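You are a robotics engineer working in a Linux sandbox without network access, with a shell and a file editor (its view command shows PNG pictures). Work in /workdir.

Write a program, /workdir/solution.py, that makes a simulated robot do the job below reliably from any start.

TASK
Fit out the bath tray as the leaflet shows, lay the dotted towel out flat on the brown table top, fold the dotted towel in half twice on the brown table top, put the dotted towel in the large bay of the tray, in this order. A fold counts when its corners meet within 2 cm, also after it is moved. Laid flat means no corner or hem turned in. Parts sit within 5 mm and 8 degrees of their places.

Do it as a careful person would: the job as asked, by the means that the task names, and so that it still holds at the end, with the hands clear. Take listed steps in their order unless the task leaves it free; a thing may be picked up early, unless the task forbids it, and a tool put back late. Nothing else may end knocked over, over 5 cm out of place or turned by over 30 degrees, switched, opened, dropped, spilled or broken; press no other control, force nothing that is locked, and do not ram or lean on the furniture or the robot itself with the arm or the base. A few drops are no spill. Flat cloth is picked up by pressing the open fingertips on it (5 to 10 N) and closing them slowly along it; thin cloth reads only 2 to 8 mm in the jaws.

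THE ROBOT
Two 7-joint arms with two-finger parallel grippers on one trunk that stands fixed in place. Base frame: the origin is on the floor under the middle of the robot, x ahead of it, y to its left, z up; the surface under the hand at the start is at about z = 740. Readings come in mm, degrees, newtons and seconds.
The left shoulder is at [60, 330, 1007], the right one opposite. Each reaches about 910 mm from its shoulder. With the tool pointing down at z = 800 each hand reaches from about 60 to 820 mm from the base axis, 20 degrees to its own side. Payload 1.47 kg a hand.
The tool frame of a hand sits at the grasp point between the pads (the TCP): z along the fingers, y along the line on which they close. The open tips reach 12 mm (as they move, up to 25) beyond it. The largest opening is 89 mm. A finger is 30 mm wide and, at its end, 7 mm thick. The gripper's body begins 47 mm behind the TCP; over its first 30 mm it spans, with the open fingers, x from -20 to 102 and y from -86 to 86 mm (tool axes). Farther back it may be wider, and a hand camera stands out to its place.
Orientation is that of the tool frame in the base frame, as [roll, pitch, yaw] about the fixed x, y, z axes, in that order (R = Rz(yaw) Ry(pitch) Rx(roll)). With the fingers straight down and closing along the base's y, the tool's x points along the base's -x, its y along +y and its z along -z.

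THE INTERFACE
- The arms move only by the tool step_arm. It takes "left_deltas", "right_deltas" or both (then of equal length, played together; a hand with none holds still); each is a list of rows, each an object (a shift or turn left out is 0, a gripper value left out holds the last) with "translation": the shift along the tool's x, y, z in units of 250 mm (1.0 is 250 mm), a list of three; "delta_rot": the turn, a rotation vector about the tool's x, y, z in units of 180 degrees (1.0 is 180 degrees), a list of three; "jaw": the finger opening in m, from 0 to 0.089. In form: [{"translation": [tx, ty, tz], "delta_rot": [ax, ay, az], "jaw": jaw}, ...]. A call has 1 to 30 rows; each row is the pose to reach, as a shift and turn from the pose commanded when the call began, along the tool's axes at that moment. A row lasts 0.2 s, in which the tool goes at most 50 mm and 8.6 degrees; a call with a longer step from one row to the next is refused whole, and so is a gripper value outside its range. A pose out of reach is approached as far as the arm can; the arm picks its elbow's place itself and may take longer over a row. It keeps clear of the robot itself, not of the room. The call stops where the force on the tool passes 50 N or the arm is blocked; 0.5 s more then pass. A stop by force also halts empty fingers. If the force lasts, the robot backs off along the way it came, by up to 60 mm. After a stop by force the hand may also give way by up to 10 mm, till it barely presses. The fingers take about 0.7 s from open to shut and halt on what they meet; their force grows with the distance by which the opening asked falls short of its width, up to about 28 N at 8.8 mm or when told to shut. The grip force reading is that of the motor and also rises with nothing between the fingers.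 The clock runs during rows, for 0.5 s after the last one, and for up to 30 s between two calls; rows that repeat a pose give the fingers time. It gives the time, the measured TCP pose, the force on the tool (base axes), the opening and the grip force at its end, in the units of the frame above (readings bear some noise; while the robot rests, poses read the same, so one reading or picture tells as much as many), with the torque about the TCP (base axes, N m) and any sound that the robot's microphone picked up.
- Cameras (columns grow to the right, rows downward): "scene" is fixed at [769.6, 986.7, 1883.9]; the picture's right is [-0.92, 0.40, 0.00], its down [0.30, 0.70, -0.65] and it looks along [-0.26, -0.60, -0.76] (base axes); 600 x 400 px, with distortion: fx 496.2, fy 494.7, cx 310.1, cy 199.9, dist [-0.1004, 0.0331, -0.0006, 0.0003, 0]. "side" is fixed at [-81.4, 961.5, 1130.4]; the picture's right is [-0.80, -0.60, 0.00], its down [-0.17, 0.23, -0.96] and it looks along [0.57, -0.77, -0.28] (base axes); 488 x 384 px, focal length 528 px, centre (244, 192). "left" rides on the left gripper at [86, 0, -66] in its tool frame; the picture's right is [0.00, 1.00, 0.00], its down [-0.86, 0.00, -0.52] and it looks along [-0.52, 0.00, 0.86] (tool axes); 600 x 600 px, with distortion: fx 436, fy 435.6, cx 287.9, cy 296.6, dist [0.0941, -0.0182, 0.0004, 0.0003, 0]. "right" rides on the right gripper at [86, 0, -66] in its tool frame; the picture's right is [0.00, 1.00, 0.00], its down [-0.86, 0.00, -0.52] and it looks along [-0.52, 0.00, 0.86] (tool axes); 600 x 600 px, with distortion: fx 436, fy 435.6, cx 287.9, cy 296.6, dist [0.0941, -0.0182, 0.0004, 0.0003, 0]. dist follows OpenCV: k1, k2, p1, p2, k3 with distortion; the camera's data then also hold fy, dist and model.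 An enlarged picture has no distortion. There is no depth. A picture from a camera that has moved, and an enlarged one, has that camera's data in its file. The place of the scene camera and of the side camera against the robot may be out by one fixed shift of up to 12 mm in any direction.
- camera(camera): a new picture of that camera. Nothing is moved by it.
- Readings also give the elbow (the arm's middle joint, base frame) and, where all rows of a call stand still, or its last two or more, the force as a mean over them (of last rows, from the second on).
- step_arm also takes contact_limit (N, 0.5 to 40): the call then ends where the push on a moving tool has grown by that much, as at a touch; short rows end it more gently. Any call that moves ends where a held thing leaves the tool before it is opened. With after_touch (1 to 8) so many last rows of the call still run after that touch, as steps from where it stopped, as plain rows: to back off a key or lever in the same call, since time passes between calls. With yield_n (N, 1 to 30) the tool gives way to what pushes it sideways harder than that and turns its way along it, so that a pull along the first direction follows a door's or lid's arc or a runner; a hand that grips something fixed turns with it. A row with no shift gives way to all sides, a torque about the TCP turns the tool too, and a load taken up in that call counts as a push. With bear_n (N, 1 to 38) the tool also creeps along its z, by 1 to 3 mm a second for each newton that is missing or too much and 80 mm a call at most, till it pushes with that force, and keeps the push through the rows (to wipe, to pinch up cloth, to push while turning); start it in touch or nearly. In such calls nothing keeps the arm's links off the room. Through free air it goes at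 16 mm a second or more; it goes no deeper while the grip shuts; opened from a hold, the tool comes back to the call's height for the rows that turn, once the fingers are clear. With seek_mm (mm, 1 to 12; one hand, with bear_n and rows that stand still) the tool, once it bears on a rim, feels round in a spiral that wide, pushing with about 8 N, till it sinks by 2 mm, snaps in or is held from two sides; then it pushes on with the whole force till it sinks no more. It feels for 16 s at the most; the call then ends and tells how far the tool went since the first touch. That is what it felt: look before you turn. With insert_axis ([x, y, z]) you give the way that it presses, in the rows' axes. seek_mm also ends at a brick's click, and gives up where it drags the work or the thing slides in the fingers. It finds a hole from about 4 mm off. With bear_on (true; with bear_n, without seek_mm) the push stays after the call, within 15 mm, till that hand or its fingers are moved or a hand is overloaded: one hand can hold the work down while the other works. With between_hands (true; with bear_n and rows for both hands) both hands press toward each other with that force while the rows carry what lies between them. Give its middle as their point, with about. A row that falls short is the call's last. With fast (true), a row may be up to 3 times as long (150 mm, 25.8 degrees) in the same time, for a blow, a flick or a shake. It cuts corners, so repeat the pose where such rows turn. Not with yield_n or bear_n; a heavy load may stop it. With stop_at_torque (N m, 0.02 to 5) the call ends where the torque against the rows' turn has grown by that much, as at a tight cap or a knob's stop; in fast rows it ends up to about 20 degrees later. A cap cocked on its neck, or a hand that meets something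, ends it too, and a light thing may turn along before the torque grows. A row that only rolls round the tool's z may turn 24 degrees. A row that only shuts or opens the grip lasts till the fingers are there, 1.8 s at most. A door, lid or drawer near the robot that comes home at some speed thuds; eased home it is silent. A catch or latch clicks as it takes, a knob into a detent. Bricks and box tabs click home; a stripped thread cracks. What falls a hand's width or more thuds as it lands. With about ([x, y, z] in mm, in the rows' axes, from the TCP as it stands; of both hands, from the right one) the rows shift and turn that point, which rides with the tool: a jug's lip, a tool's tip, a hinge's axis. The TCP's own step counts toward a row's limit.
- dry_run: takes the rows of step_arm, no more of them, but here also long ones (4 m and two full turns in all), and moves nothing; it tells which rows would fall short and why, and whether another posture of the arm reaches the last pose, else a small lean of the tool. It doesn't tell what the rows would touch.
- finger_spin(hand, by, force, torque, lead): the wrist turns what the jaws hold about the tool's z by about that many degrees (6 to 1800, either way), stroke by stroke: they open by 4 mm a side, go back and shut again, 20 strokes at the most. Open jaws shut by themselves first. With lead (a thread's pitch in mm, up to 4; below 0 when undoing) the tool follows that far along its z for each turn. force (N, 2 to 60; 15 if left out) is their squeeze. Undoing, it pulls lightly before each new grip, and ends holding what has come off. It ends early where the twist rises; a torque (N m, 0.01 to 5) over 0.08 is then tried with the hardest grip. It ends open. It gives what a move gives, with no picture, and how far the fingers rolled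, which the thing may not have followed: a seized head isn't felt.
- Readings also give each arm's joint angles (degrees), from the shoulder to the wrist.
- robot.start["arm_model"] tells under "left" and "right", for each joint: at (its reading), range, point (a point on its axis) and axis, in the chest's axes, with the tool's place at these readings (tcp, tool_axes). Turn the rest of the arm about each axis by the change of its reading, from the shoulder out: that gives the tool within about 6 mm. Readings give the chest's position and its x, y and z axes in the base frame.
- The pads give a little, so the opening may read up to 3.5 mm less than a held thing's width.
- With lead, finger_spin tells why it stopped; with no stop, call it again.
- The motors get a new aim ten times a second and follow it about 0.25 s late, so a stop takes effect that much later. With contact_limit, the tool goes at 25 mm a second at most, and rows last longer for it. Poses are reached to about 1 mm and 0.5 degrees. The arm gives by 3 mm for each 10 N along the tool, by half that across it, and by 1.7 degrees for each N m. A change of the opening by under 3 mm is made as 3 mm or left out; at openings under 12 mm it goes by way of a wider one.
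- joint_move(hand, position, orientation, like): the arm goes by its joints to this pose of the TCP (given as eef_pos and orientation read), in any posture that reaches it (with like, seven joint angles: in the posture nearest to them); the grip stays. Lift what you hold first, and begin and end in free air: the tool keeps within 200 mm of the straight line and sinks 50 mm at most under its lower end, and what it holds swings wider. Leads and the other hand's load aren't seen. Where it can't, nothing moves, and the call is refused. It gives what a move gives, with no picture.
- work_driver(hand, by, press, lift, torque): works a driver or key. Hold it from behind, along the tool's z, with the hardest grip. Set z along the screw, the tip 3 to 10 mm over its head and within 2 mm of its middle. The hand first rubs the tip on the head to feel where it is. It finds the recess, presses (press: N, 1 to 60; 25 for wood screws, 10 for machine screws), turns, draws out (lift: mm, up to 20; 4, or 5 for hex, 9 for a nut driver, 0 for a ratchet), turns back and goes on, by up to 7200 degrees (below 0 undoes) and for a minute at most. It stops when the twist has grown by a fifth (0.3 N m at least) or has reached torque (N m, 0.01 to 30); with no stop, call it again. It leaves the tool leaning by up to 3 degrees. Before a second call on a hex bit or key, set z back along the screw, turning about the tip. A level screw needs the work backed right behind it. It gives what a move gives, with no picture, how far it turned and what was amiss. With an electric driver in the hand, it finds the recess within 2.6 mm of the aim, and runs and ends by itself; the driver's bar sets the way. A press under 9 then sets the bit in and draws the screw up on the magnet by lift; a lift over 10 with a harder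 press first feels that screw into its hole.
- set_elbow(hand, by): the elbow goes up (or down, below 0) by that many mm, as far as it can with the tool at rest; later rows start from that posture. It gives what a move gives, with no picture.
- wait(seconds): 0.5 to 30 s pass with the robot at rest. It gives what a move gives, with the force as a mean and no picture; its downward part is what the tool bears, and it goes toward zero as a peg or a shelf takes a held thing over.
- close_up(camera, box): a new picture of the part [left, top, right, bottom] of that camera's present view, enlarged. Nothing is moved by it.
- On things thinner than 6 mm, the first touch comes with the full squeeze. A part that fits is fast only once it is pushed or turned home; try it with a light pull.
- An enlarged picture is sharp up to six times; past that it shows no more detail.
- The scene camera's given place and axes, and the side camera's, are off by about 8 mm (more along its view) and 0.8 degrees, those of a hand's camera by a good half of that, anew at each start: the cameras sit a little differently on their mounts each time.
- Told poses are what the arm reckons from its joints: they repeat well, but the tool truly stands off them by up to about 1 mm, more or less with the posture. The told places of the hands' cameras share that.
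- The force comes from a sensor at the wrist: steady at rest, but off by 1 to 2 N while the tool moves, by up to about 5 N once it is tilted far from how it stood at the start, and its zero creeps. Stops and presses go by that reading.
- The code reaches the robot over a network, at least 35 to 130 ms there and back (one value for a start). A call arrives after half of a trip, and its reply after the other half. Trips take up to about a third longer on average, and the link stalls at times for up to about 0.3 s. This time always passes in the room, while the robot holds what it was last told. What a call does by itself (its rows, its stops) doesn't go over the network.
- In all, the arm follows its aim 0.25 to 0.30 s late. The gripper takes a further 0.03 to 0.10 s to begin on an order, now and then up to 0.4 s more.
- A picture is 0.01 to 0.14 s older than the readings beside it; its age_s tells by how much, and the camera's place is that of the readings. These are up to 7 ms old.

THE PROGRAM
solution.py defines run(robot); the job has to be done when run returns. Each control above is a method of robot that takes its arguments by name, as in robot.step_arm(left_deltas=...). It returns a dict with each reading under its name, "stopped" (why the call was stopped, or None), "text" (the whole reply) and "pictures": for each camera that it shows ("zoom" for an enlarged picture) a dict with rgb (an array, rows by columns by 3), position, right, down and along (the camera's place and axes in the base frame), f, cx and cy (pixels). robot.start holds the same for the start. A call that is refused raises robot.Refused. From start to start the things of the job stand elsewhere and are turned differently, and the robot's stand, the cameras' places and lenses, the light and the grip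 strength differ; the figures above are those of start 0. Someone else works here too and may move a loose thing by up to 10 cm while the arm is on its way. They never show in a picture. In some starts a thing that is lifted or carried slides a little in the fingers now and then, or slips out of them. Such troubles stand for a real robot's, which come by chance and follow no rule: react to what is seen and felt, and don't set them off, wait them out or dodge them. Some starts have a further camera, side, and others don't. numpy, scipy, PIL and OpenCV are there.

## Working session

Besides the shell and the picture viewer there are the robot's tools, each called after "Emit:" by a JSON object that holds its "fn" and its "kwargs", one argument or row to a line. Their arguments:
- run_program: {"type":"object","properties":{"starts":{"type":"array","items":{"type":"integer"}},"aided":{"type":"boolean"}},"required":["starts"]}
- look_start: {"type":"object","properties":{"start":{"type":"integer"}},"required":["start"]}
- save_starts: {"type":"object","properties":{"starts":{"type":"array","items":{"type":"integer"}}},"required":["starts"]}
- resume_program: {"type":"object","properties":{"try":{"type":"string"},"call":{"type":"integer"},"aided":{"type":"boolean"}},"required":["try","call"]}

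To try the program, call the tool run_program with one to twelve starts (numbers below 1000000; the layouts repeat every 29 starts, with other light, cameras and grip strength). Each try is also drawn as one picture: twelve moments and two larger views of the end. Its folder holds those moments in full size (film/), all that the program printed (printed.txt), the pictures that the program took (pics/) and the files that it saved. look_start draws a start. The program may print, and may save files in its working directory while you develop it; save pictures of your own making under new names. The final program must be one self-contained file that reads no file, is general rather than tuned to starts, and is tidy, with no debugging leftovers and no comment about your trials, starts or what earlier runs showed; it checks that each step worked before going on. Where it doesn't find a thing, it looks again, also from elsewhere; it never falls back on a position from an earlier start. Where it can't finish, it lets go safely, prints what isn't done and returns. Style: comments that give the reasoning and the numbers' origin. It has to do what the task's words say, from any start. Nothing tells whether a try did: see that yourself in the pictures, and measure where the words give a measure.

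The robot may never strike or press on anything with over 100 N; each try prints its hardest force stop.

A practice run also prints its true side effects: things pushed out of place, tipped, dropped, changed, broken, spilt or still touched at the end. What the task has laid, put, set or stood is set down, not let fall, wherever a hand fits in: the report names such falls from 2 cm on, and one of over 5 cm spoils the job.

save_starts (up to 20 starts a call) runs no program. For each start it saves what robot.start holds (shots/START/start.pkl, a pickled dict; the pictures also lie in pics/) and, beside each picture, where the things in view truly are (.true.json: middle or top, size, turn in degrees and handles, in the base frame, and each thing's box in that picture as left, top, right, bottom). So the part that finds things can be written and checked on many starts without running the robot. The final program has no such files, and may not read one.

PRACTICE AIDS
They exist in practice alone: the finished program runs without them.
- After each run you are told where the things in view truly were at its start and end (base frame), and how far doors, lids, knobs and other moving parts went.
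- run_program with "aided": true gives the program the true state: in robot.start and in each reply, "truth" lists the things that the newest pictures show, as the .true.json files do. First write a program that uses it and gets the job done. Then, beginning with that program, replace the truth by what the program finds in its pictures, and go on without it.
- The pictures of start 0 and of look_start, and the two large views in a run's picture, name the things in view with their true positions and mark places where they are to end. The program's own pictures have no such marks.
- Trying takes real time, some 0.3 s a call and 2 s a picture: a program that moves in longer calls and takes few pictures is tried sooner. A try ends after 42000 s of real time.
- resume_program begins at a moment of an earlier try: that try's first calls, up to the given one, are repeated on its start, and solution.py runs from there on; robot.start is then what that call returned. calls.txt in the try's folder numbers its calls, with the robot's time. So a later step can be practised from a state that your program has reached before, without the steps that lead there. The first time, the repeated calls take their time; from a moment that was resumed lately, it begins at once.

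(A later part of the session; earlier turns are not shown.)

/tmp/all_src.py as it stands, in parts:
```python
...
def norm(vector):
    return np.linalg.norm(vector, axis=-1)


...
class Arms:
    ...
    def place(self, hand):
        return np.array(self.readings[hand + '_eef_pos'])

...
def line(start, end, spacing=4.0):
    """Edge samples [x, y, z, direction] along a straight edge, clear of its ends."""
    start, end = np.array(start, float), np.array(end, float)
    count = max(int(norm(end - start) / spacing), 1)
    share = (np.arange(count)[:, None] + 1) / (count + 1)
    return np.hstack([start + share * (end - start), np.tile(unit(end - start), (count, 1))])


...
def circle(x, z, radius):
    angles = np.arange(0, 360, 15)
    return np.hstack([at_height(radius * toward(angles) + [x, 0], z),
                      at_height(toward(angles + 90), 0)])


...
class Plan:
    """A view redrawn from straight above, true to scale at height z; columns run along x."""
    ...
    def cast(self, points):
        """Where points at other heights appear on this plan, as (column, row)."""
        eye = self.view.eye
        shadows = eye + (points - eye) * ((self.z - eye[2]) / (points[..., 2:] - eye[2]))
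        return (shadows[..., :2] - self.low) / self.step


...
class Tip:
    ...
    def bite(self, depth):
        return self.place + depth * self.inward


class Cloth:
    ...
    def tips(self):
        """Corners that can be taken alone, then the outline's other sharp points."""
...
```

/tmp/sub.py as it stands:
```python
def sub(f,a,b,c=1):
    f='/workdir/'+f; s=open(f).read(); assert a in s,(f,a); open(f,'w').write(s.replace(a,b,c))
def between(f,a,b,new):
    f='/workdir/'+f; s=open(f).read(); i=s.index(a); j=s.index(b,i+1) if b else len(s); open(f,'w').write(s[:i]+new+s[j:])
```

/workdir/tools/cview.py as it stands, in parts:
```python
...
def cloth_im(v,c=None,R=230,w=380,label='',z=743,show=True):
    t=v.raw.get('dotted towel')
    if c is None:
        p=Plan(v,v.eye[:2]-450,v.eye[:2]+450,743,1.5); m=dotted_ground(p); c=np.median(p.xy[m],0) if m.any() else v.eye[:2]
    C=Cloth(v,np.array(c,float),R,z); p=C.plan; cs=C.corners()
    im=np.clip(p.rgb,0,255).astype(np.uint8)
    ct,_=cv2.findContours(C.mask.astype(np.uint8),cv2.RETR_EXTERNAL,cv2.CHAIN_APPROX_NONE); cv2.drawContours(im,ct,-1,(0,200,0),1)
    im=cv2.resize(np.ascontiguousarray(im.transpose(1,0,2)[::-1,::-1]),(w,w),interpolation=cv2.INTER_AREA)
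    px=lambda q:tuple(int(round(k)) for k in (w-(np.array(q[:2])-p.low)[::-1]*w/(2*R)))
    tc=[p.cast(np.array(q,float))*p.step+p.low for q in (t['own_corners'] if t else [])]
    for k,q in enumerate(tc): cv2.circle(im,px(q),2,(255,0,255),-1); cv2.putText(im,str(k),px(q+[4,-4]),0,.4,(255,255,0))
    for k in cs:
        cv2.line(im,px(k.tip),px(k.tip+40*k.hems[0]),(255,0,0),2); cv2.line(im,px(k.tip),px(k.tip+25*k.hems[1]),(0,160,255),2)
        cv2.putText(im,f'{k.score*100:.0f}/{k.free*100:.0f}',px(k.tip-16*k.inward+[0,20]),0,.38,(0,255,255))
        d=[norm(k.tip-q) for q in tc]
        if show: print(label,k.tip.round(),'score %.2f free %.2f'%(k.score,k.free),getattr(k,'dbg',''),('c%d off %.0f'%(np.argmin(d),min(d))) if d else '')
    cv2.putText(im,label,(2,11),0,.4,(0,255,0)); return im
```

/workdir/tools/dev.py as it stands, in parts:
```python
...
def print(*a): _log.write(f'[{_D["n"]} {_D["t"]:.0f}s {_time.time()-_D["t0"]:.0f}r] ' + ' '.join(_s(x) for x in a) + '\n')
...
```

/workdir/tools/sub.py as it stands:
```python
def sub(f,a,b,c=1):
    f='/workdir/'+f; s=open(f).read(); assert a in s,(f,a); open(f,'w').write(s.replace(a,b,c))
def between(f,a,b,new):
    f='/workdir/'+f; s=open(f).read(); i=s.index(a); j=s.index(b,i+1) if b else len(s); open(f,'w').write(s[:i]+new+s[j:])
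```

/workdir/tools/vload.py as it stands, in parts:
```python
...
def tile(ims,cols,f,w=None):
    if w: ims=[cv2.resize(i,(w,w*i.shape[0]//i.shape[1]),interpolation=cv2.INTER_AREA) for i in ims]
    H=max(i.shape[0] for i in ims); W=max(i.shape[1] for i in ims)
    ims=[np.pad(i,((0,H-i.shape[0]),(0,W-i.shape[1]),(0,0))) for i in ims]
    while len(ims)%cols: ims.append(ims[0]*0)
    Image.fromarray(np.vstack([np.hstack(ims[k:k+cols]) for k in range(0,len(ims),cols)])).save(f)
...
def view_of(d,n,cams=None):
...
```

Emit:
{"fn": "run_program", "kwargs": {
  "starts": [0,1,2,3,4,7,9,10,20,22,24,26],
  "aided": true
}}

```text
start 0: the program ran to its end; ended at 250 s after 130 calls; force stops 0; side effects: bt rack on the floor; bt shampoo on the floor; bt body on the floor; bt soap on the floor; bt dish broken; bt shampoo was dropped, not set down; picture: runs/011_start0/film.png
truly, at the start (base frame, mm): bottle stand middle [387.0, 312.0, 765.0], turned 120.0 degrees; small shampoo bottle middle [572.0, 503.0, 785.0], turned -98.0 degrees; small conditioner bottle middle [422.0, 605.0, 785.0], turned 71.0 degrees; small body wash bottle middle [437.0, 496.0, 785.0], turned 69.0 degrees; blue soap dish middle [529.0, 281.0, 765.0], turned 45.0 degrees; yuzu soap middle [503.0, 422.0, 753.0], turned 2.0 degrees; dotted towel middle [505.0, 148.0, 762.0], its own corners [[503.0, 128.0, 741.0], [618.0, 114.0, 748.0], [429.0, 98.0, 772.0], [340.0, 139.0, 741.0]], 22% lying open; brown table top top [640.0, 50.0, 740.0], turned -90.0 degrees; large bay of the tray top [475.0, -280.0, 746.0], turned -90.0 degrees; leaflet middle [765.0, -68.0, 873.0], turned -94.0 degrees; cypress bath tray middle [475.0, -250.0, 761.0], turned -90.0 degrees
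truly, at the end (base frame, mm): small conditioner bottle middle [422.0, 605.0, 785.0], turned 71.0 degrees; small body wash bottle middle [91.0, 796.0, 16.0], turned 46.0 degrees; blue soap dish middle [-7800.0, 2603.0, -59975.0], turned 95.0 degrees; dotted towel middle [424.0, 418.0, 747.0], its own corners [[586.0, 472.0, 741.0], [321.0, 309.0, 741.0], [262.0, 416.0, 660.0], [430.0, 512.0, 743.0]], 37% lying open; brown table top top [640.0, 50.0, 740.0], turned -90.0 degrees; leaflet middle [765.0, -68.0, 873.0], turned -94.0 degrees; cypress bath tray middle [475.0, -250.0, 761.0], turned -90.0 degrees
EXC

start 1: the program ran to its end; ended at 239 s after 128 calls; force stops 0; side effects: bt rack on the floor; bt shampoo on the floor; bt conditioner on the floor; bt dish on the floor; bt soap on the floor; tenugui is still touched; picture: runs/011_start1/film.png
truly, at the start (base frame, mm): bottle stand middle [475.0, 253.0, 765.0], turned -164.0 degrees; small shampoo bottle middle [657.0, 261.0, 785.0], turned -13.0 degrees; small conditioner bottle middle [738.0, 443.0, 785.0], turned 142.0 degrees; small body wash bottle middle [469.0, 502.0, 785.0], turned 176.0 degrees; blue soap dish middle [559.0, 431.0, 765.0], turned 43.0 degrees; yuzu soap middle [603.0, 196.0, 753.0], turned -68.0 degrees; dotted towel middle [545.0, 60.0, 765.0], its own corners [[557.0, 73.0, 741.0], [678.0, 45.0, 750.0], [455.0, 60.0, 768.0], [382.0, 30.0, 742.0]], 22% lying open; brown table top top [690.0, 0.0, 740.0], turned -90.0 degrees; large bay of the tray top [525.0, -330.0, 746.0], turned -90.0 degrees; cypress bath tray middle [525.0, -300.0, 761.0], turned -90.0 degrees
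truly, at the end (base frame, mm): bottle stand middle [207.0, 746.0, 25.0], turned -45.0 degrees; small shampoo bottle middle [207.0, 746.0, 47.0], turned 108.0 degrees; small conditioner bottle middle [308.0, 529.0, 16.0], turned -156.0 degrees; small body wash bottle middle [469.0, 502.0, 785.0], turned 176.0 degrees; blue soap dish middle [179.0, 639.0, 25.0], turned 138.0 degrees; yuzu soap middle [327.0, 788.0, 19.0], turned -61.0 degrees; dotted towel middle [528.0, 118.0, 743.0], its own corners [[671.0, 320.0, 746.0], [420.0, 300.0, 749.0], [464.0, -94.0, 741.0], [648.0, -53.0, 746.0]], 76% lying open; brown table top top [690.0, 0.0, 740.0], turned -90.0 degrees; large bay of the tray top [525.0, -330.0, 746.0], turned -90.0 degrees; leaflet middle [843.0, 75.0, 873.0], turned -88.0 degrees; cypress bath tray middle [525.0, -300.0, 761.0], turned -90.0 degrees
EXC

start 2: the program ran to its end; ended at 246 s after 130 calls; force stops 0; side effects: bt rack on the floor; bt shampoo on the floor; bt conditioner on the floor; bt body on the floor; bt soap on the floor; tenugui is still touched; picture: runs/011_start2/film.png
truly, at the start (base frame, mm): bottle stand middle [430.0, 383.0, 765.0], turned 119.0 degrees; small shampoo bottle middle [240.0, 450.0, 785.0], turned 43.0 degrees; small conditioner bottle middle [472.0, 263.0, 785.0], turned 93.0 degrees; small body wash bottle middle [322.0, 480.0, 785.0], turned 105.0 degrees; blue soap dish middle [708.0, 456.0, 765.0], turned -17.0 degrees; yuzu soap middle [423.0, 525.0, 753.0], turned -126.0 degrees; dotted towel middle [379.0, 52.0, 763.0], its own corners [[408.0, 62.0, 741.0], [503.0, 31.0, 752.0], [308.0, -28.0, 781.0], [230.0, 4.0, 741.0]], 23% lying open; brown table top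 top [540.0, 50.0, 740.0], turned -90.0 degrees; large bay of the tray top [375.0, -280.0, 746.0], turned -90.0 degrees; cypress bath tray middle [375.0, -250.0, 761.0], turned -90.0 degrees; leaflet middle [717.0, 99.0, 873.0], turned -87.0 degrees
truly, at the end (base frame, mm): bottle stand middle [88.0, 470.0, 26.0], turned 136.0 degrees; small conditioner bottle middle [188.0, 656.0, 16.0], turned 12.0 degrees; small body wash bottle middle [20.0, 1033.0, 16.0], turned -162.0 degrees; blue soap dish middle [708.0, 456.0, 765.0], turned -17.0 degrees; dotted towel middle [443.0, 251.0, 747.0], its own corners [[257.0, 333.0, 746.0], [492.0, 459.0, 761.0], [397.0, 187.0, 763.0], [477.0, 37.0, 747.0]], 53% lying open; brown table top top [540.0, 50.0, 740.0], turned -90.0 degrees; leaflet middle [717.0, 99.0, 873.0], turned -87.0 degrees; cypress bath tray middle [375.0, -250.0, 761.0], turned -90.0 degrees
EXC

start 3: the program ran to its end; ended at 161 s after 75 calls; force stops 0; side effects: bt rack on the floor; bt shampoo on the floor; bt conditioner on the floor; bt body on the floor; bt soap on the floor; bt dish broken; picture: runs/011_start3/film.png
truly, at the start (base frame, mm): bottle stand middle [371.0, 367.0, 765.0], turned 0.0 degrees; small shampoo bottle middle [577.0, 270.0, 785.0], turned 5.0 degrees; small conditioner bottle middle [598.0, 370.0, 785.0], turned 101.0 degrees; small body wash bottle middle [439.0, 326.0, 785.0], turned 166.0 degrees; blue soap dish middle [579.0, 184.0, 765.0], turned 110.0 degrees; yuzu soap middle [670.0, 406.0, 753.0], turned 116.0 degrees; dotted towel middle [523.0, -21.0, 762.0], its own corners [[533.0, -8.0, 741.0], [640.0, -30.0, 746.0], [456.0, -50.0, 767.0], [397.0, -94.0, 741.0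]], 21% lying open; brown table top top [690.0, -50.0, 740.0], turned -90.0 degrees; large bay of the tray top [525.0, -380.0, 746.0], turned -90.0 degrees; cypress bath tray middle [525.0, -350.0, 761.0], turned -90.0 degrees
truly, at the end (base frame, mm): bottle stand middle [283.0, 735.0, 26.0], turned -134.0 degrees; small shampoo bottle middle [143.0, 577.0, 16.0], turned 169.0 degrees; small conditioner bottle middle [-1.0, 865.0, 16.0], turned -34.0 degrees; small body wash bottle middle [513.0, 572.0, 16.0], turned -85.0 degrees; blue soap dish middle [-7751.0, 2498.0, -59975.0], turned 160.0 degrees; yuzu soap middle [231.0, 687.0, 31.0], turned 161.0 degrees; dotted towel middle [523.0, -22.0, 760.0], its own corners [[532.0, -8.0, 741.0], [624.0, -33.0, 752.0], [448.0, -74.0, 758.0], [411.0, -57.0, 762.0]], 20% lying open; brown table top top [690.0, -50.0, 740.0], turned -90.0 degrees; cypress bath tray middle [525.0, -350.0, 761.0], turned -90.0 degrees; leaflet middle [824.0, -162.0, 873.0], turned -81.0 degrees
EXC

start 4: the program ran to its end; ended at 200 s after 96 calls; force stops 0; side effects: bt rack on the floor; bt conditioner on the floor; bt body on the floor; bt soap on the floor; tenugui is still touched; bt body was dropped, not set down; picture: runs/011_start4/film.png
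truly, at the start (base frame, mm): bottle stand middle [465.0, 158.0, 765.0], turned 16.0 degrees; small shampoo bottle middle [661.0, 404.0, 785.0], turned -16.0 degrees; small conditioner bottle middle [546.0, 96.0, 785.0], turned -80.0 degrees; small body wash bottle middle [483.0, 293.0, 785.0], turned -110.0 degrees; blue soap dish middle [656.0, 152.0, 765.0], turned 83.0 degrees; yuzu soap middle [650.0, 247.0, 753.0], turned 53.0 degrees; dotted towel middle [608.0, -66.0, 762.0], its own corners [[630.0, -52.0, 741.0], [735.0, -116.0, 747.0], [554.0, -17.0, 769.0], [448.0, -56.0, 741.0]], 20% lying open; brown table top top [740.0, -100.0, 740.0], turned -90.0 degrees; large bay of the tray top [575.0, -430.0, 746.0], turned -90.0 degrees; cypress bath tray middle [575.0, -400.0, 761.0], turned -90.0 degrees
truly, at the end (base frame, mm): bottle stand middle [351.0, 859.0, 26.0], turned -115.0 degrees; small shampoo bottle middle [661.0, 404.0, 785.0], turned -16.0 degrees; small conditioner bottle middle [351.0, 854.0, 22.0], turned -19.0 degrees; blue soap dish middle [588.0, 177.0, 765.0], turned 83.0 degrees; yuzu soap middle [286.0, 697.0, 13.0], turned 106.0 degrees; dotted towel middle [565.0, 46.0, 752.0], its own corners [[468.0, -153.0, 742.0], [685.0, -150.0, 752.0], [705.0, 233.0, 754.0], [473.0, 227.0, 741.0]], 71% lying open; brown table top top [740.0, -100.0, 740.0], turned -90.0 degrees; large bay of the tray top [575.0, -430.0, 746.0], turned -90.0 degrees; leaflet middle [876.0, -63.0, 873.0], turned -81.0 degrees; cypress bath tray middle [575.0, -400.0, 761.0], turned -90.0 degrees
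EXC

start 7: the program ran to its end; ended at 243 s after 130 calls; force stops 0; side effects: bt conditioner on the floor; bt body on the floor; bt dish on the floor; tenugui is still touched; bt dish was dropped, not set down; bt conditioner was dropped, not set down; picture: runs/011_start7/film.png
truly, at the start (base frame, mm): bottle stand middle [767.0, 445.0, 765.0], turned 135.0 degrees; small shampoo bottle middle [623.0, 425.0, 785.0], turned -60.0 degrees; small conditioner bottle middle [629.0, 133.0, 785.0], turned 141.0 degrees; small body wash bottle middle [724.0, 132.0, 785.0], turned 148.0 degrees; blue soap dish middle [531.0, 209.0, 765.0], turned 86.0 degrees; yuzu soap middle [486.0, 416.0, 753.0], turned 162.0 degrees; dotted towel middle [579.0, 29.0, 760.0], its own corners [[593.0, 45.0, 741.0], [706.0, -8.0, 757.0], [492.0, 23.0, 751.0], [407.0, 63.0, 743.0]], 24% lying open; brown table top top [740.0, -100.0, 740.0], turned -90.0 degrees; large bay of the tray top [575.0, -430.0, 746.0], turned -90.0 degrees; cypress bath tray middle [575.0, -400.0, 761.0], turned -90.0 degrees; leaflet middle [899.0, -186.0, 873.0], turned -85.0 degrees
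truly, at the end (base frame, mm): bottle stand middle [767.0, 445.0, 765.0], turned 135.0 degrees; small shampoo bottle middle [623.0, 425.0, 785.0], turned -60.0 degrees; small conditioner bottle middle [343.0, 757.0, 16.0], turned 108.0 degrees; small body wash bottle middle [302.0, 595.0, 16.0], turned -167.0 degrees; blue soap dish middle [183.0, 747.0, 25.0], turned 19.0 degrees; yuzu soap middle [486.0, 416.0, 753.0], turned 162.0 degrees; dotted towel middle [619.0, 56.0, 745.0], its own corners [[461.0, 10.0, 741.0], [715.0, -173.0, 749.0], [441.0, 107.0, 741.0], [698.0, 266.0, 752.0]], 55% lying open; brown table top top [740.0, -100.0, 740.0], turned -90.0 degrees; large bay of the tray top [575.0, -430.0, 746.0], turned -90.0 degrees; leaflet middle [899.0, -186.0, 873.0], turned -85.0 degrees; cypress bath tray middle [575.0, -400.0, 761.0], turned -90.0 degrees
EXC

start 9: the program ran to its end; ended at 185 s after 93 calls; force stops 0; side effects: bt rack on the floor; bt shampoo on the floor; bt conditioner on the floor; bt body on the floor; tenugui is still touched; bt body was dropped, not set down; picture: runs/011_start9/film.png
truly, at the start (base frame, mm): bottle stand middle [690.0, 336.0, 765.0], turned -25.0 degrees; small shampoo bottle middle [536.0, 220.0, 785.0], turned 102.0 degrees; small conditioner bottle middle [474.0, 430.0, 785.0], turned 16.0 degrees; small body wash bottle middle [469.0, 172.0, 785.0], turned 85.0 degrees; blue soap dish middle [733.0, 496.0, 765.0], turned 137.0 degrees; yuzu soap middle [599.0, 505.0, 753.0], turned 58.0 degrees; dotted towel middle [604.0, 110.0, 760.0], its own corners [[617.0, 116.0, 741.0], [714.0, 52.0, 746.0], [512.0, 114.0, 765.0], [446.0, 110.0, 741.0]], 22% lying open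; brown table top top [740.0, 0.0, 740.0], turned -90.0 degrees; large bay of the tray top [575.0, -330.0, 746.0], turned -90.0 degrees; cypress bath tray middle [575.0, -300.0, 761.0], turned -90.0 degrees; leaflet middle [836.0, -131.0, 873.0], turned -95.0 degrees
truly, at the end (base frame, mm): blue soap dish middle [733.0, 496.0, 765.0], turned 137.0 degrees; yuzu soap middle [599.0, 505.0, 753.0], turned 58.0 degrees; dotted towel middle [575.0, 177.0, 744.0], its own corners [[672.0, 371.0, 761.0], [487.0, 376.0, 743.0], [551.0, 25.0, 744.0], [678.0, -5.0, 746.0]], 69% lying open; brown table top top [740.0, 0.0, 740.0], turned -90.0 degrees; large bay of the tray top [575.0, -330.0, 746.0], turned -90.0 degrees; leaflet middle [836.0, -131.0, 873.0], turned -95.0 degrees; cypress bath tray middle [575.0, -300.0, 761.0], turned -90.0 degrees
EXC

start 10: the program ran to its end; ended at 158 s after 73 calls; force stops 0; side effects: bt shampoo on the floor; bt conditioner on the floor; bt body on the floor; bt soap on the floor; tenugui is still touched; bt body was dropped, not set down; picture: runs/011_start10/film.png
truly, at the start (base frame, mm): bottle stand middle [406.0, 431.0, 765.0], turned 99.0 degrees; small shampoo bottle middle [357.0, 284.0, 785.0], turned -132.0 degrees; small conditioner bottle middle [367.0, 171.0, 785.0], turned 108.0 degrees; small body wash bottle middle [614.0, 226.0, 785.0], turned 38.0 degrees; blue soap dish middle [747.0, 184.0, 765.0], turned -18.0 degrees; yuzu soap middle [534.0, 188.0, 753.0], turned -9.0 degrees; dotted towel middle [429.0, -46.0, 762.0], its own corners [[433.0, -50.0, 741.0], [547.0, -91.0, 749.0], [334.0, -64.0, 766.0], [267.0, -65.0, 741.0]], 23% lying open; brown table top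 top [590.0, -100.0, 740.0], turned -90.0 degrees; large bay of the tray top [425.0, -430.0, 746.0], turned -90.0 degrees; cypress bath tray middle [425.0, -400.0, 761.0], turned -90.0 degrees; leaflet middle [713.0, -130.0, 873.0], turned -87.0 degrees; folded blue t-shirt middle [422.0, 975.0, 771.0], turned -89.0 degrees; folded blue t-shirt middle [425.0, 980.0, 750.0], turned -91.0 degrees
truly, at the end (base frame, mm): bottle stand middle [406.0, 431.0, 765.0], turned 99.0 degrees; small shampoo bottle middle [166.0, 500.0, 16.0], turned -173.0 degrees; small conditioner bottle middle [196.0, 673.0, 16.0], turned -109.0 degrees; small body wash bottle middle [135.0, 699.0, 45.0], turned 88.0 degrees; blue soap dish middle [747.0, 184.0, 765.0], turned -18.0 degrees; yuzu soap middle [226.0, 810.0, 13.0], turned 101.0 degrees; dotted towel middle [431.0, -46.0, 760.0], its own corners [[433.0, -50.0, 741.0], [542.0, -98.0, 742.0], [337.0, -65.0, 757.0], [300.0, -59.0, 764.0]], 23% lying open; brown table top top [590.0, -100.0, 740.0], turned -90.0 degrees; large bay of the tray top [425.0, -430.0, 746.0], turned -90.0 degrees; cypress bath tray middle [425.0, -400.0, 761.0], turned -90.0 degrees; leaflet middle [713.0, -130.0, 873.0], turned -87.0 degrees
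EXC

start 20: the program ran to its end; ended at 161 s after 75 calls; force stops 0; side effects: bt rack on the floor; bt shampoo on the floor; bt body on the floor; bt soap on the floor; bt body was dropped, not set down; bt soap was dropped, not set down; picture: runs/011_start20/film.png
truly, at the start (base frame, mm): bottle stand middle [467.0, 221.0, 765.0], turned -10.0 degrees; small shampoo bottle middle [549.0, 373.0, 785.0], turned 178.0 degrees; small conditioner bottle middle [565.0, 451.0, 785.0], turned -113.0 degrees; small body wash bottle middle [636.0, 386.0, 785.0], turned 4.0 degrees; blue soap dish middle [754.0, 434.0, 765.0], turned 131.0 degrees; yuzu soap middle [716.0, 191.0, 753.0], turned 26.0 degrees; dotted towel middle [548.0, 5.0, 761.0], its own corners [[566.0, 15.0, 741.0], [676.0, -17.0, 753.0], [457.0, -33.0, 743.0], [377.0, 7.0, 741.0]], 23% lying open; brown table top top [690.0, -50.0, 740.0], turned -90.0 degrees; large bay of the tray top [525.0, -380.0, 746.0], turned -90.0 degrees; cypress bath tray middle [525.0, -350.0, 761.0], turned -90.0 degrees; leaflet middle [868.0, -141.0, 873.0], turned -98.0 degrees
truly, at the end (base frame, mm): 
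EXC

start 22: the program ran to its end; ended at 187 s after 77 calls; force stops 0; side effects: bt rack on the floor; bt shampoo on the floor; bt body on the floor; bt dish on the floor; bt body was dropped, not set down; bt dish was dropped, not set down; picture: runs/011_start22/film.png
truly, at the start (base frame, mm): bottle stand middle [528.0, 181.0, 765.0], turned -92.0 degrees; small shampoo bottle middle [689.0, 30.0, 785.0], turned 103.0 degrees; small conditioner bottle middle [804.0, 296.0, 785.0], turned -24.0 degrees; small body wash bottle middle [537.0, 283.0, 785.0], turned -93.0 degrees; blue soap dish middle [497.0, 82.0, 765.0], turned 50.0 degrees; yuzu soap middle [689.0, 264.0, 753.0], turned 99.0 degrees; dotted towel middle [613.0, -132.0, 763.0], its own corners [[629.0, -132.0, 741.0], [741.0, -152.0, 752.0], [527.0, -165.0, 761.0], [445.0, -146.0, 742.0]], 22% lying open; brown table top top [740.0, -150.0, 740.0], turned -90.0 degrees; large bay of the tray top [575.0, -480.0, 746.0], turned -90.0 degrees; cypress bath tray middle [575.0, -450.0, 761.0], turned -90.0 degrees
truly, at the end (base frame, mm): bottle stand middle [358.0, 637.0, 36.0], turned -173.0 degrees; small shampoo bottle middle [294.0, 634.0, 16.0], turned 128.0 degrees; small conditioner bottle middle [804.0, 296.0, 785.0], turned -24.0 degrees; small body wash bottle middle [427.0, 593.0, 16.0], turned -132.0 degrees; blue soap dish middle [190.0, 1125.0, 25.0], turned 14.0 degrees; yuzu soap middle [566.0, 405.0, 753.0], turned 114.0 degrees; dotted towel middle [613.0, -132.0, 763.0], its own corners [[629.0, -132.0, 741.0], [741.0, -152.0, 752.0], [527.0, -165.0, 761.0], [445.0, -146.0, 742.0]], 22% lying open; brown table top top [740.0, -150.0, 740.0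], turned -90.0 degrees; large bay of the tray top [575.0, -480.0, 746.0], turned -90.0 degrees; cypress bath tray middle [575.0, -450.0, 761.0], turned -90.0 degrees
EXC

start 24: the program ran to its end; ended at 133 s after 60 calls; force stops 0; side effects: bt rack on the floor; bt conditioner on the floor; bt soap on the floor; tenugui is still touched; picture: runs/011_start24/film.png
truly, at the start (base frame, mm): bottle stand middle [533.0, 400.0, 765.0], turned 122.0 degrees; small shampoo bottle middle [861.0, 359.0, 785.0], turned -18.0 degrees; small conditioner bottle middle [663.0, 379.0, 785.0], turned -130.0 degrees; small body wash bottle middle [695.0, 509.0, 785.0], turned 144.0 degrees; blue soap dish middle [818.0, 467.0, 765.0], turned 9.0 degrees; yuzu soap middle [636.0, 228.0, 753.0], turned 20.0 degrees; dotted towel middle [575.0, 48.0, 759.0], its own corners [[601.0, 49.0, 741.0], [673.0, -35.0, 752.0], [469.0, 57.0, 748.0], [416.0, 105.0, 741.0]], 25% lying open; brown table top top [740.0, 0.0, 740.0], turned -90.0 degrees; large bay of the tray top [575.0, -330.0, 746.0], turned -90.0 degrees; cypress bath tray middle [575.0, -300.0, 761.0], turned -90.0 degrees
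truly, at the end (base frame, mm): bottle stand middle [398.0, 717.0, 41.0], turned 18.0 degrees; small shampoo bottle middle [861.0, 359.0, 785.0], turned -18.0 degrees; small conditioner bottle middle [401.0, 641.0, 16.0], turned -52.0 degrees; small body wash bottle middle [695.0, 509.0, 785.0], turned 144.0 degrees; blue soap dish middle [818.0, 467.0, 765.0], turned 9.0 degrees; yuzu soap middle [277.0, 704.0, 13.0], turned 57.0 degrees; dotted towel middle [517.0, 310.0, 758.0], its own corners [[473.0, 242.0, 741.0], [393.0, 221.0, 761.0], [399.0, 397.0, 757.0], [689.0, 366.0, 745.0]], 30% lying open; brown table top top [740.0, 0.0, 740.0], turned -90.0 degrees; large bay of the tray top [575.0, -330.0, 746.0], turned -90.0 degrees; cypress bath tray middle [575.0, -300.0, 761.0], turned -90.0 degrees
EXC

start 26: the program ran to its end; ended at 188 s after 97 calls; force stops 0; side effects: bt rack on the floor; bt shampoo on the floor; bt conditioner on the floor; bt body on the floor; bt soap on the floor; bt conditioner was dropped, not set down; picture: runs/011_start26/film.png
truly, at the start (base frame, mm): bottle stand middle [401.0, 242.0, 765.0], turned -117.0 degrees; small shampoo bottle middle [460.0, 375.0, 785.0], turned 163.0 degrees; small conditioner bottle middle [631.0, 419.0, 785.0], turned 152.0 degrees; small body wash bottle middle [619.0, 313.0, 785.0], turned 110.0 degrees; blue soap dish middle [450.0, 474.0, 765.0], turned -14.0 degrees; yuzu soap middle [536.0, 279.0, 753.0], turned 129.0 degrees; dotted towel middle [477.0, 4.0, 762.0], its own corners [[489.0, 9.0, 741.0], [602.0, -14.0, 752.0], [402.0, -54.0, 767.0], [342.0, -68.0, 741.0]], 21% lying open; brown table top top [640.0, -50.0, 740.0], turned -90.0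 degrees; large bay of the tray top [475.0, -380.0, 746.0], turned -90.0 degrees; cypress bath tray middle [475.0, -350.0, 761.0], turned -90.0 degrees; leaflet middle [804.0, -154.0, 873.0], turned -72.0 degrees
truly, at the end (base frame, mm): 
EXC
```

```bash
cd /workdir; for s in 0 1 2 3 4 10 20 22; do echo "## $s"; grep -hE "Trying|STRETCH|PINCHED|> take|Error|END|Trouble" runs/011_start$s/log.txt | grep -v raise | cut -c1-135; done
```

```text
## 0
[37 75s 243r] > take {left:[<C- 341,142 a-8 s0.89 f1.0>,-1],right:[<pt 622,116 a161 s0.20 f1.0>,1]} 32
[46 94s 414r] PINCHED {left:2.9,right:1.5}
[48 103s 531r] STRETCHED 430.8 {left:2.9,right:0.8}
[59 116s 653r] > take {left:[<C+ 309,477 a-56 s0.51 f1.0>,-1]} 32
[65 126s 727r] PINCHED {right:0.8,left:2.9}
[67 134s 790r] STRETCHED 428.9 {right:0.8,left:2.1}
[76 144s 881r] > take {left:[<pt 617,397 a144 s0.26 f1.0>,-1]} 32
[82 158s 956r] Trying again: the left hand does not have the towel.
[86 164s 975r] > take {left:[<pt 614,399 a150 s0.28 f1.0>,-1]} 32
[92 177s 1051r] Trying again: the left hand does not have the towel.
[96 184s 1070r] > take {left:[<C- 283,236 a31 s0.64 f0.7>,-1]} 32
[102 198s 1151r] PINCHED {right:0.8,left:2.9}
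[104 206s 1244r] STRETCHED 429.4 {right:0.8,left:2.9}
[115 219s 1348r] > take {left:[<C- 311,326 a41 s0.71 f0.7>,-1]} 32
[121 232s 1454r] PINCHED {right:0.8,left:2.9}
[123 241s 1579r] STRETCHED 430.3 {right:0.8,left:2.9}
<run_path>.Trouble: the towel does not lie flat
[130 250s 1674r] END
## 1
[37 77s 251r] > take {left:[<pt 681,45 a167 s0.23 f1.0>,-1],right:[<C- 384,28 a10 s0.95 f1.0>,1]} 26
[46 95s 406r] PINCHED {left:2.0,right:2.3}
[48 105s 572r] STRETCHED 430.0 {left:1.6,right:2.3}
[59 117s 753r] > take {left:[<C- 658,380 a-111 s0.95 f1.0>,-1]} 26
[65 129s 904r] PINCHED {right:2.3,left:2.3}
[67 135s 991r] STRETCHED 430.5 {right:2.3,left:2.3}
[76 146s 1135r] > take {left:[<pt 378,227 a-8 s0.19 f1.0>,-1]} 26
[82 157s 1279r] Trying again: the left hand does not have the towel.
[86 165s 1381r] > take {left:[<pt 382,227 a-10 s0.14 f1.0>,-1]} 26
[92 176s 1528r] PINCHED {right:2.3,left:2.0}
[94 183s 1617r] STRETCHED 360.8 {right:2.3,left:2.0}
[103 193s 1740r] > take {left:[<pt 653,317 a-137 s0.17 f1.0>,-1]} 26
[109 204s 1864r] Trying again: the left hand does not have the towel.
[113 212s 1956r] > take {left:[<pt 648,319 a-132 s0.15 f1.0>,-1]} 26
[119 224s 2102r] PINCHED {right:2.3,left:2.0}
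[121 230s 2186r] STRETCHED 361.6 {right:2.3,left:2.0}
<run_path>.Trouble: the towel does not lie flat
[128 239s 2323r] END
## 2
[37 71s 233r] > take {left:[<pt 502,24 a163 s0.28 f1.0>,-1],right:[<pt 206,-8 a20 s0.21 f1.0>,1]} 38
[40 79s 258r] Trying again: the right hand fell short.
[46 91s 295r] > take {left:[<pt 498,20 a154 s0.29 f1.0>,-1],right:[<pt 209,-7 a19 s0.20 f1.0>,1]} 38
[55 110s 468r] PINCHED {left:4.1,right:10.3}
[57 120s 643r] STRETCHED 430.6 {left:4.1,right:11.3}
[67 135s 774r] > take {left:[<C+ 519,296 a-165 s0.53 f0.7>,-1],right:[<pt 496,21 a112 s0.10 f1.0>,1]} 38
[69 139s 784r] Trying again: the towel has moved.
[74 146s 802r] > take {left:[<pt 495,498 a-109 s0.16 f1.0>,-1],right:[<pt 488,20 a101 s0.10 f1.0>,1]} 38
[83 163s 919r] PINCHED {left:4.1,right:3.1}
[85 170s 1016r] STRETCHED 428.7 {left:4.1,right:3.1}
[96 184s 1190r] > take {right:[<pt 524,32 a145 s0.18 f1.0>,1]} 38
[102 196s 1347r] PINCHED {left:4.1,right:3.1}
[104 205s 1465r] STRETCHED 430.5 {left:4.1,right:3.6}
[115 218s 1657r] > take {right:[<pt 517,24 a114 s0.12 f1.0>,1]} 38
[121 229s 1799r] PINCHED {left:4.1,right:3.1}
[123 237s 1908r] STRETCHED 429.2 {left:4.1,right:3.1}
<run_path>.Trouble: the towel does not lie flat
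[130 246s 2030r] END
## 3
[42 87s 292r] > take {left:[<pt 640,-36 a172 s0.20 f1.0>,-1],right:[<pt 387,-106 a25 s0.18 f1.0>,1]} 32
[51 106s 470r] Trying again: the left hand does not have the towel.
[57 118s 627r] > take {left:[<pt 629,-31 a176 s0.06 f1.0>,-1]} 32
[57 118s 628r] Trying again: there is no clear way for the left hand.
[61 127s 737r] > take {left:[<pt 630,-32 a174 s0.06 f1.0>,-1]} 32
[61 127s 738r] Trying again: there is no clear way for the left hand.
[65 136s 830r] > take {left:[<pt 630,-31 a175 s0.06 f1.0>,-1]} 32
[65 136s 831r] Trying again: there is no clear way for the left hand.
[69 146s 944r] > take {left:[<pt 630,-31 a176 s0.06 f1.0>,-1]} 32
[69 146s 945r] Trying again: there is no clear way for the left hand.
[73 156s 1047r] > take {left:[<pt 629,-32 a177 s0.06 f1.0>,-1]} 32
[73 156s 1047r] Trying again: there is no clear way for the left hand.
<run_path>.Trouble: the towel does not lie flat
[75 161s 1100r] END
## 4
[37 79s 252r] > take {left:[<C- 451,-61 a-5 s0.82 f1.0>,-1],right:[<C- 737,-121 a155 s0.72 f1.0>,1]} 26
[46 99s 420r] PINCHED {left:2.3,right:1.6}
[48 107s 549r] STRETCHED 430.5 {left:2.3,right:1.6}
[57 120s 717r] > take {left:[<pt 455,156 a-24 s0.18 f1.0>,-1]} 26
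[63 132s 843r] PINCHED {right:1.6,left:2.0}
[65 140s 926r] STRETCHED 381.5 {right:1.6,left:2.0}
[74 152s 1052r] > take {left:[<C- 457,200 a-31 s0.60 f0.7>,-1]} 26
[76 156s 1091r] Trying again: the towel has moved.
[80 165s 1172r] > take {left:[<C- 457,200 a-32 s0.60 f0.7>,-1]} 26
[82 169s 1208r] Trying again: the towel has moved.
[86 179s 1293r] > take {left:[<C- 457,200 a-32 s0.56 f0.7>,-1]} 26
[88 182s 1326r] Trying again: the towel has moved.
[92 192s 1415r] > take {left:[<C- 457,200 a-32 s0.62 f0.7>,-1]} 26
[94 195s 1453r] Trying again: the towel has moved.
<run_path>.Trouble: the towel does not lie flat
[96 200s 1496r] END
## 10
[32 64s 204r] > take {left:[<C- 282,-72 a0 s0.91 f1.0>,-1],right:[<pt 548,-97 a158 s0.23 f1.0>,1]} 26
[41 83s 351r] Trying again: the right hand does not have the towel.
[45 90s 471r] > take {right:[<C+ 533,-37 a-156 s0.60 f0.7>,1]} 26
[47 96s 553r] Trying again: the towel has moved.
[51 105s 673r] > take {right:[<C+ 533,-37 a-155 s0.56 f0.7>,1]} 26
[53 111s 746r] Trying again: the towel has moved.
[57 119s 832r] > take {right:[<C+ 533,-37 a-155 s0.59 f0.7>,1]} 26
[59 125s 902r] Trying again: the towel has moved.
[63 133s 1004r] > take {right:[<C+ 533,-37 a-155 s0.56 f0.7>,1]} 26
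[65 139s 1073r] Trying again: the towel has moved.
[69 147s 1162r] > take {right:[<C+ 533,-37 a-155 s0.57 f0.7>,1]} 26
[71 153s 1224r] Trying again: the towel has moved.
<run_path>.Trouble: the towel does not lie flat
[73 158s 1278r] END
## 20
[32 69s 236r] > take {left:[<pt 680,-27 a160 s0.26 f1.0>,-1],right:[<pt 367,-28 a14 s0.14 f1.0>,1]} 38
[36 78s 264r] Trying again: the towel has moved.
[42 92s 303r] > take {left:[<pt 370,-18 a-6 s0.13 f1.0>,-1],right:[<pt 680,-27 a160 s0.28 f1.0>,1]} 38
[44 96s 315r] Trying again: the towel has moved.
[49 108s 350r] > take {left:[<pt 370,-19 a-4 s0.13 f1.0>,-1],right:[<pt 681,-26 a162 s0.28 f1.0>,1]} 38
[51 112s 362r] Trying again: the towel has moved.
[56 123s 393r] > take {left:[<C+ 642,53 a-153 s0.62 f0.8>,-1],right:[<pt 370,-19 a-5 s0.13 f1.0>,1]} 38
[58 126s 404r] Trying again: the towel has moved.
[63 136s 434r] > take {left:[<C+ 642,53 a-153 s0.60 f0.7>,-1],right:[<pt 370,-18 a-7 s0.13 f1.0>,1]} 38
[65 140s 447r] Trying again: the towel has moved.
[70 151s 479r] > take {left:[<pt 370,-19 a-4 s0.13 f1.0>,-1],right:[<pt 680,-27 a159 s0.28 f1.0>,1]} 38
[72 156s 493r] Trying again: the towel has moved.
<run_path>.Trouble: the towel does not lie flat
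[75 160s 505r] END
## 22
[37 80s 254r] > take {left:[<C- 451,-152 a-6 s0.64 f1.0>,-1],right:[<pt 700,-72 a-174 s0.12 f1.0>,1]} 26
[39 85s 267r] Trying again: there is no clear way for the right hand.
[44 100s 309r] > take {left:[<C- 451,-153 a-6 s0.64 f1.0>,-1],right:[<pt 701,-78 a-174 s0.13 f1.0>,1]} 26
[46 104s 324r] Trying again: there is no clear way for the right hand.
[51 119s 365r] > take {left:[<C- 451,-153 a-6 s0.64 f1.0>,-1],right:[<pt 700,-79 a-174 s0.11 f1.0>,1]} 26
[53 123s 379r] Trying again: there is no clear way for the right hand.
[58 138s 423r] > take {left:[<C- 449,-147 a-33 s0.62 f0.8>,-1],right:[<pt 700,-74 a-177 s0.12 f1.0>,1]} 26
[60 142s 436r] Trying again: there is no clear way for the right hand.
[65 158s 480r] > take {left:[<C- 449,-147 a-33 s0.66 f0.8>,-1],right:[<pt 699,-73 a-174 s0.13 f1.0>,1]} 26
[67 162s 495r] Trying again: there is no clear way for the right hand.
[72 175s 535r] > take {left:[<C- 449,-147 a-33 s0.69 f0.8>,-1],right:[<pt 701,-77 a-170 s0.17 f1.0>,1]} 26
[74 179s 547r] Trying again: there is no clear way for the right hand.
<run_path>.Trouble: the towel does not lie flat
[77 187s 567r] END
```

```bash
cd /workdir; cat > tools/ctops.py <<'E'
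#!/usr/bin/env python3
"""ctops.py out cellw cols run starts... : the overviews with the tips found, one row per start"""
exec(open('/workdir/tools/cview.py').read())
out,w,cols,run=sys.argv[1],int(sys.argv[2]),int(sys.argv[3]),sys.argv[4]; ims=[]
for s in sys.argv[5:]:
    d=f'{run}_start{s}'; L=re.findall(r'TOP (\S+) view(\d+)',open(f'/workdir/runs/{d}/log.txt').read())
    L=[l for l in L if re.match(os.environ.get('TAG','.'),l[0])][int(os.environ.get('FROM',0)):]
    row=[cloth_im(view_of(d,int(n)),R={'fold1':200,'fold2':130,'stowed':150}.get(t,250),w=w,label=f'{s} {t} v{n}',show=False) for t,n in (L if 'PACK' in os.environ else L[:cols])]
    ims+=row+[np.zeros((w,w,3),np.uint8)]*(0 if 'PACK' in os.environ else cols-len(row))
tile(ims,cols,out)
E
python3 - <<'E'
exec(open('/workdir/tools/sub.py').read())
between('tools/cview.py',"    for k in cs:","    cv2.putText(im,label","""    for k in cs+[k for k in C.tips() if k.hems is None]:
        if k.hems is None: cv2.line(im,px(k.place),px(k.bite(20)),(0,255,0),1); continue
        cv2.line(im,px(k.place),px(k.place+40*k.hems[0]),(255,0,0),2); cv2.line(im,px(k.place),px(k.place+25*k.hems[1]),(0,160,255),2)
        cv2.putText(im,f'{k.score*100:.0f}/{k.free*100:.0f}',px(k.bite(-20)+[0,30]),0,.35,(0,255,255))
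        d=[norm(k.place-q) for q in tc]
        if show: print(label,k.place.round(),'score %.2f free %.2f'%(k.score,k.free),('c%d off %.0f'%(np.argmin(d),min(d))) if d else '')
""")
E
python3 tools/ctops.py /tmp/v/a.png 260 6 011 0 1 2 7 4
```

```text
(no output)
```

View /tmp/v/a.png

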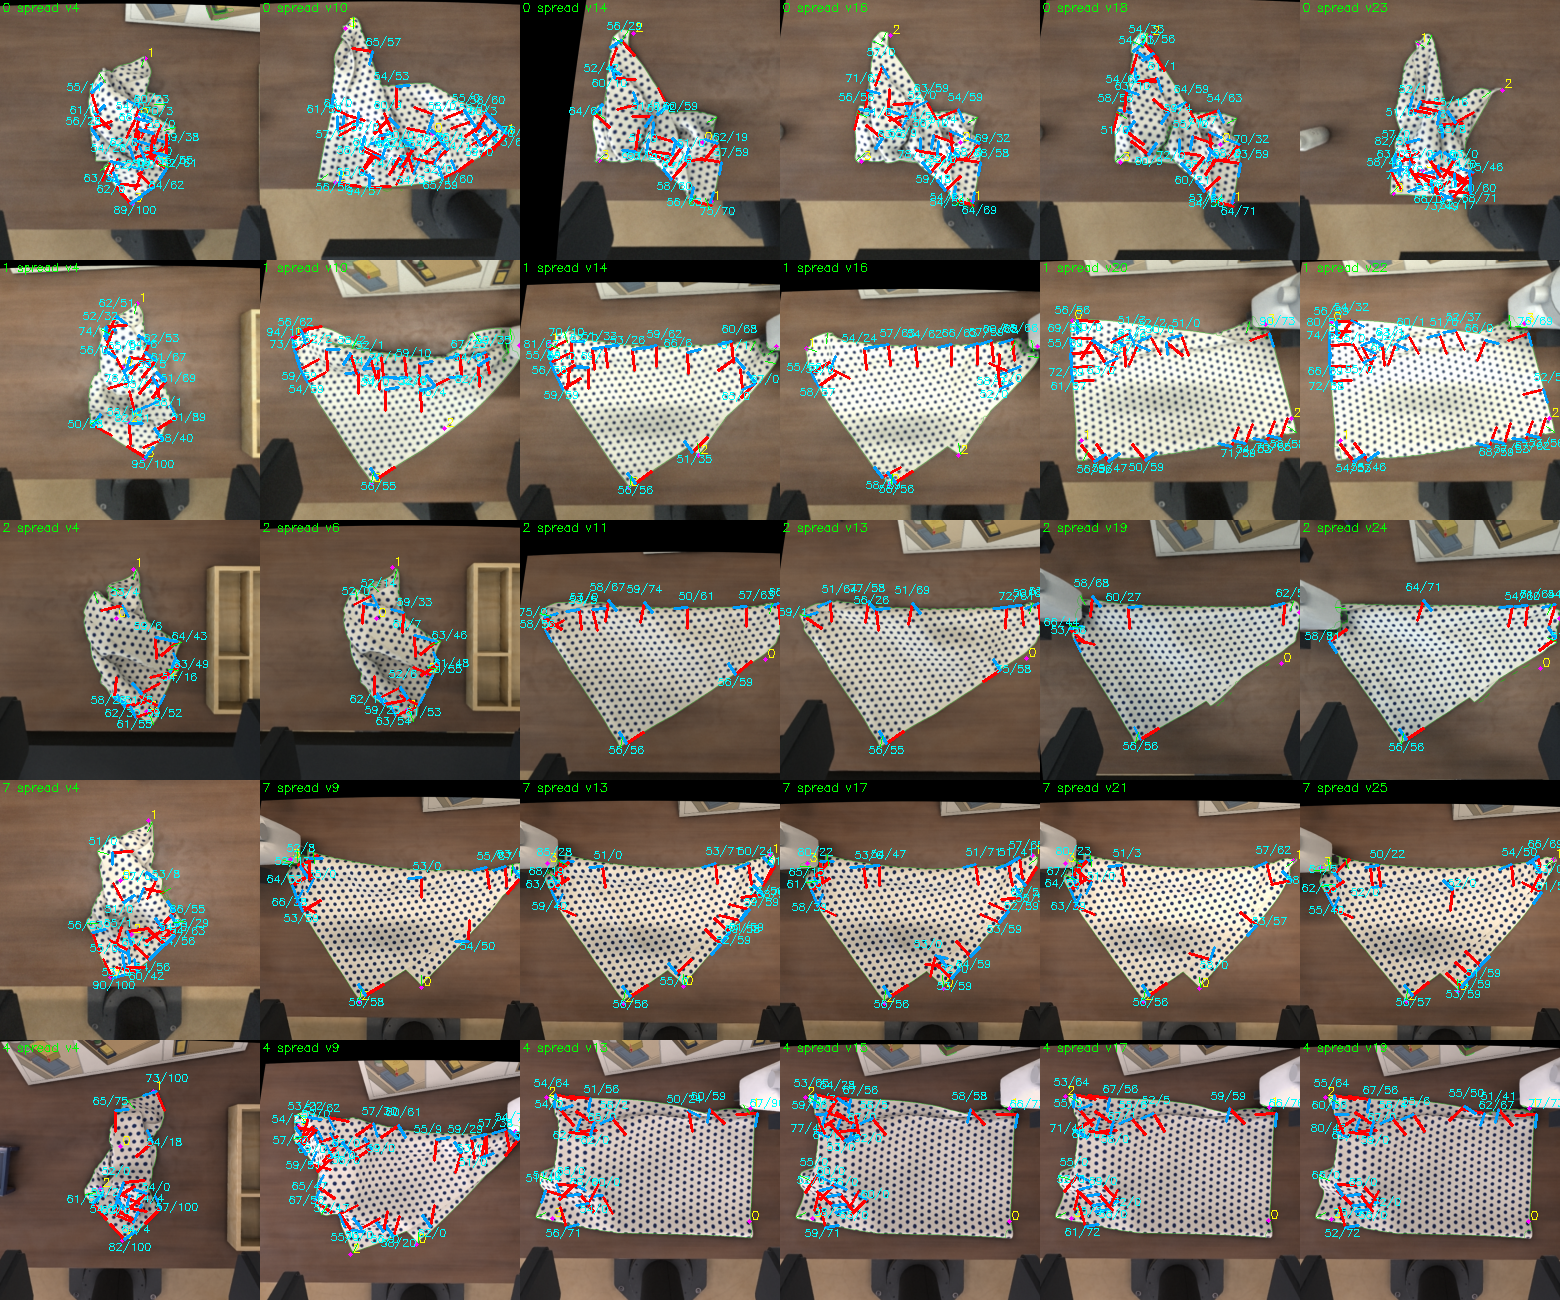

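```bash
cd /workdir; cat > /tmp/a.py <<'E'
exec(open('/workdir/tools/vload.py').read())
ims=[]
for d,n,c,R in (('011_start1',20,(520,110),220),('011_start7',13,(580,50),220)):
    v=view_of(d,n); c=np.array(c,float); w=760; print(v.raw['dotted towel'])
    p=Plan(v,c-R,c+R-.01,742,2*R/w); im=np.clip(p.rgb,0,255).astype(np.uint8)
    for q in v.raw['dotted towel']['own_corners']: cv2.circle(im,tuple(p.cast(np.array(q)).astype(int).tolist()),2,(255,0,0),-1)
    ims.append(np.ascontiguousarray(im.transpose(1,0,2)[::-1,::-1]))
tile(ims,2,'/tmp/v/a.png')
E
python3 /tmp/a.py; grep -B3 -h STRETCHED runs/011_start{1,4,9}/log.txt | grep -v look | cut -c1-230 | grep -B2 "STRETCHED 3" | head -24
```

```text
{'name': 'dotted towel', 'centre': [520.0, 113.0, 744.0], 'corners': [[385.0, 305.0, 741.0], [434.0, -110.0, 741.0], [670.0, -51.0, 753.0], [654.0, 318.0, 742.0]], 'top_z': 767.0, 'own_corners': [[654.0, 318.0, 742.0], [424.0, 299.0, 747.0], [465.0, -103.0, 741.0], [646.0, -52.0, 746.0]], 'lies_open': 0.72}
{'name': 'dotted towel', 'centre': [615.0, 59.0, 745.0], 'corners': [[433.0, 122.0, 741.0], [465.0, 6.0, 741.0], [716.0, -154.0, 758.0], [724.0, 259.0, 745.0]], 'top_z': 770.0, 'own_corners': [[465.0, 6.0, 741.0], [716.0, -154.0, 758.0], [433.0, 122.0, 741.0], [700.0, 263.0, 753.0]], 'lies_open': 0.55}
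[94 183s 1617r]   . step_ l16 [391.9,298.0,1069.2,180.1,0.2,-0.2] F[-0.1,-0.4,-0.3] w2.0 g11 q[-21,-31,20,127,10,82,-5] r16 [390.8,-62.8,1068.7,-179.8,-0.1,-0.1] F[0.3,0.8,0.1] w2.3 g18 q[-25,-20,54,111,16,82,25]
[94 183s 1617r]   . stopped: stopped in row 11 (left hand): the force on the tool changed by as much as was asked; the 
[94 183s 1617r] STRETCHED 360.8 {right:2.3,left:2.0}
--
[121 230s 2186r]   . step_ l16 [391.4,299.3,1068.8,179.7,0.3,-0.3] F[-0.1,-1.6,-0.1] w2.0 g21 q[-47,-39,37,126,22,87,-18] r16 [391.7,-62.5,1069.1,-179.8,-0.0,0.1] F[0.3,2.7,0.3] w2.3 g18 q[-21,-18,51,111,14,81,26]
[121 230s 2186r]   . stopped: stopped in row 11 (right hand): the force on the tool changed by as much as was asked; the
[121 230s 2186r] STRETCHED 361.6 {right:2.3,left:2.0}
--
[65 140s 926r]   . step_ l16 [432.5,208.6,1069.3,179.8,-0.3,-0.3] F[0.0,-2.5,0.1] w2.0 g12 q[-21,-20,32,117,11,81,8] r16 [431.0,-173.0,1069.7,-180.3,0.3,-0.1] F[0.3,2.3,-0.3] w1.6 g20 q[-15,-18,32,116,10,80,14]
[65 140s 926r]   . stopped: stopped in row 13 (left hand): the force on the tool changed by as much as was asked; the 
[65 140s 926r] STRETCHED 381.5 {right:1.6,left:2.0}
--
[62 127s 1080r]   . step_ l16 [418.0,360.0,1068.6,179.9,-0.0,-0.0] F[-0.2,-2.1,0.0] w2.1 g12 q[16,-24,-16,123,-7,81,2] r16 [416.7,-32.5,1070.5,-179.8,-0.0,0.0] F[0.3,2.2,-0.7] w2.5 g18 q[-36,-10,70,103,9,80,32]
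[62 127s 1080r]   . stopped: stopped in row 14 (right hand): the force on the tool changed by as much as was asked; the
[62 127s 1080r] STRETCHED 392.5 {right:2.5,left:2.1}
```

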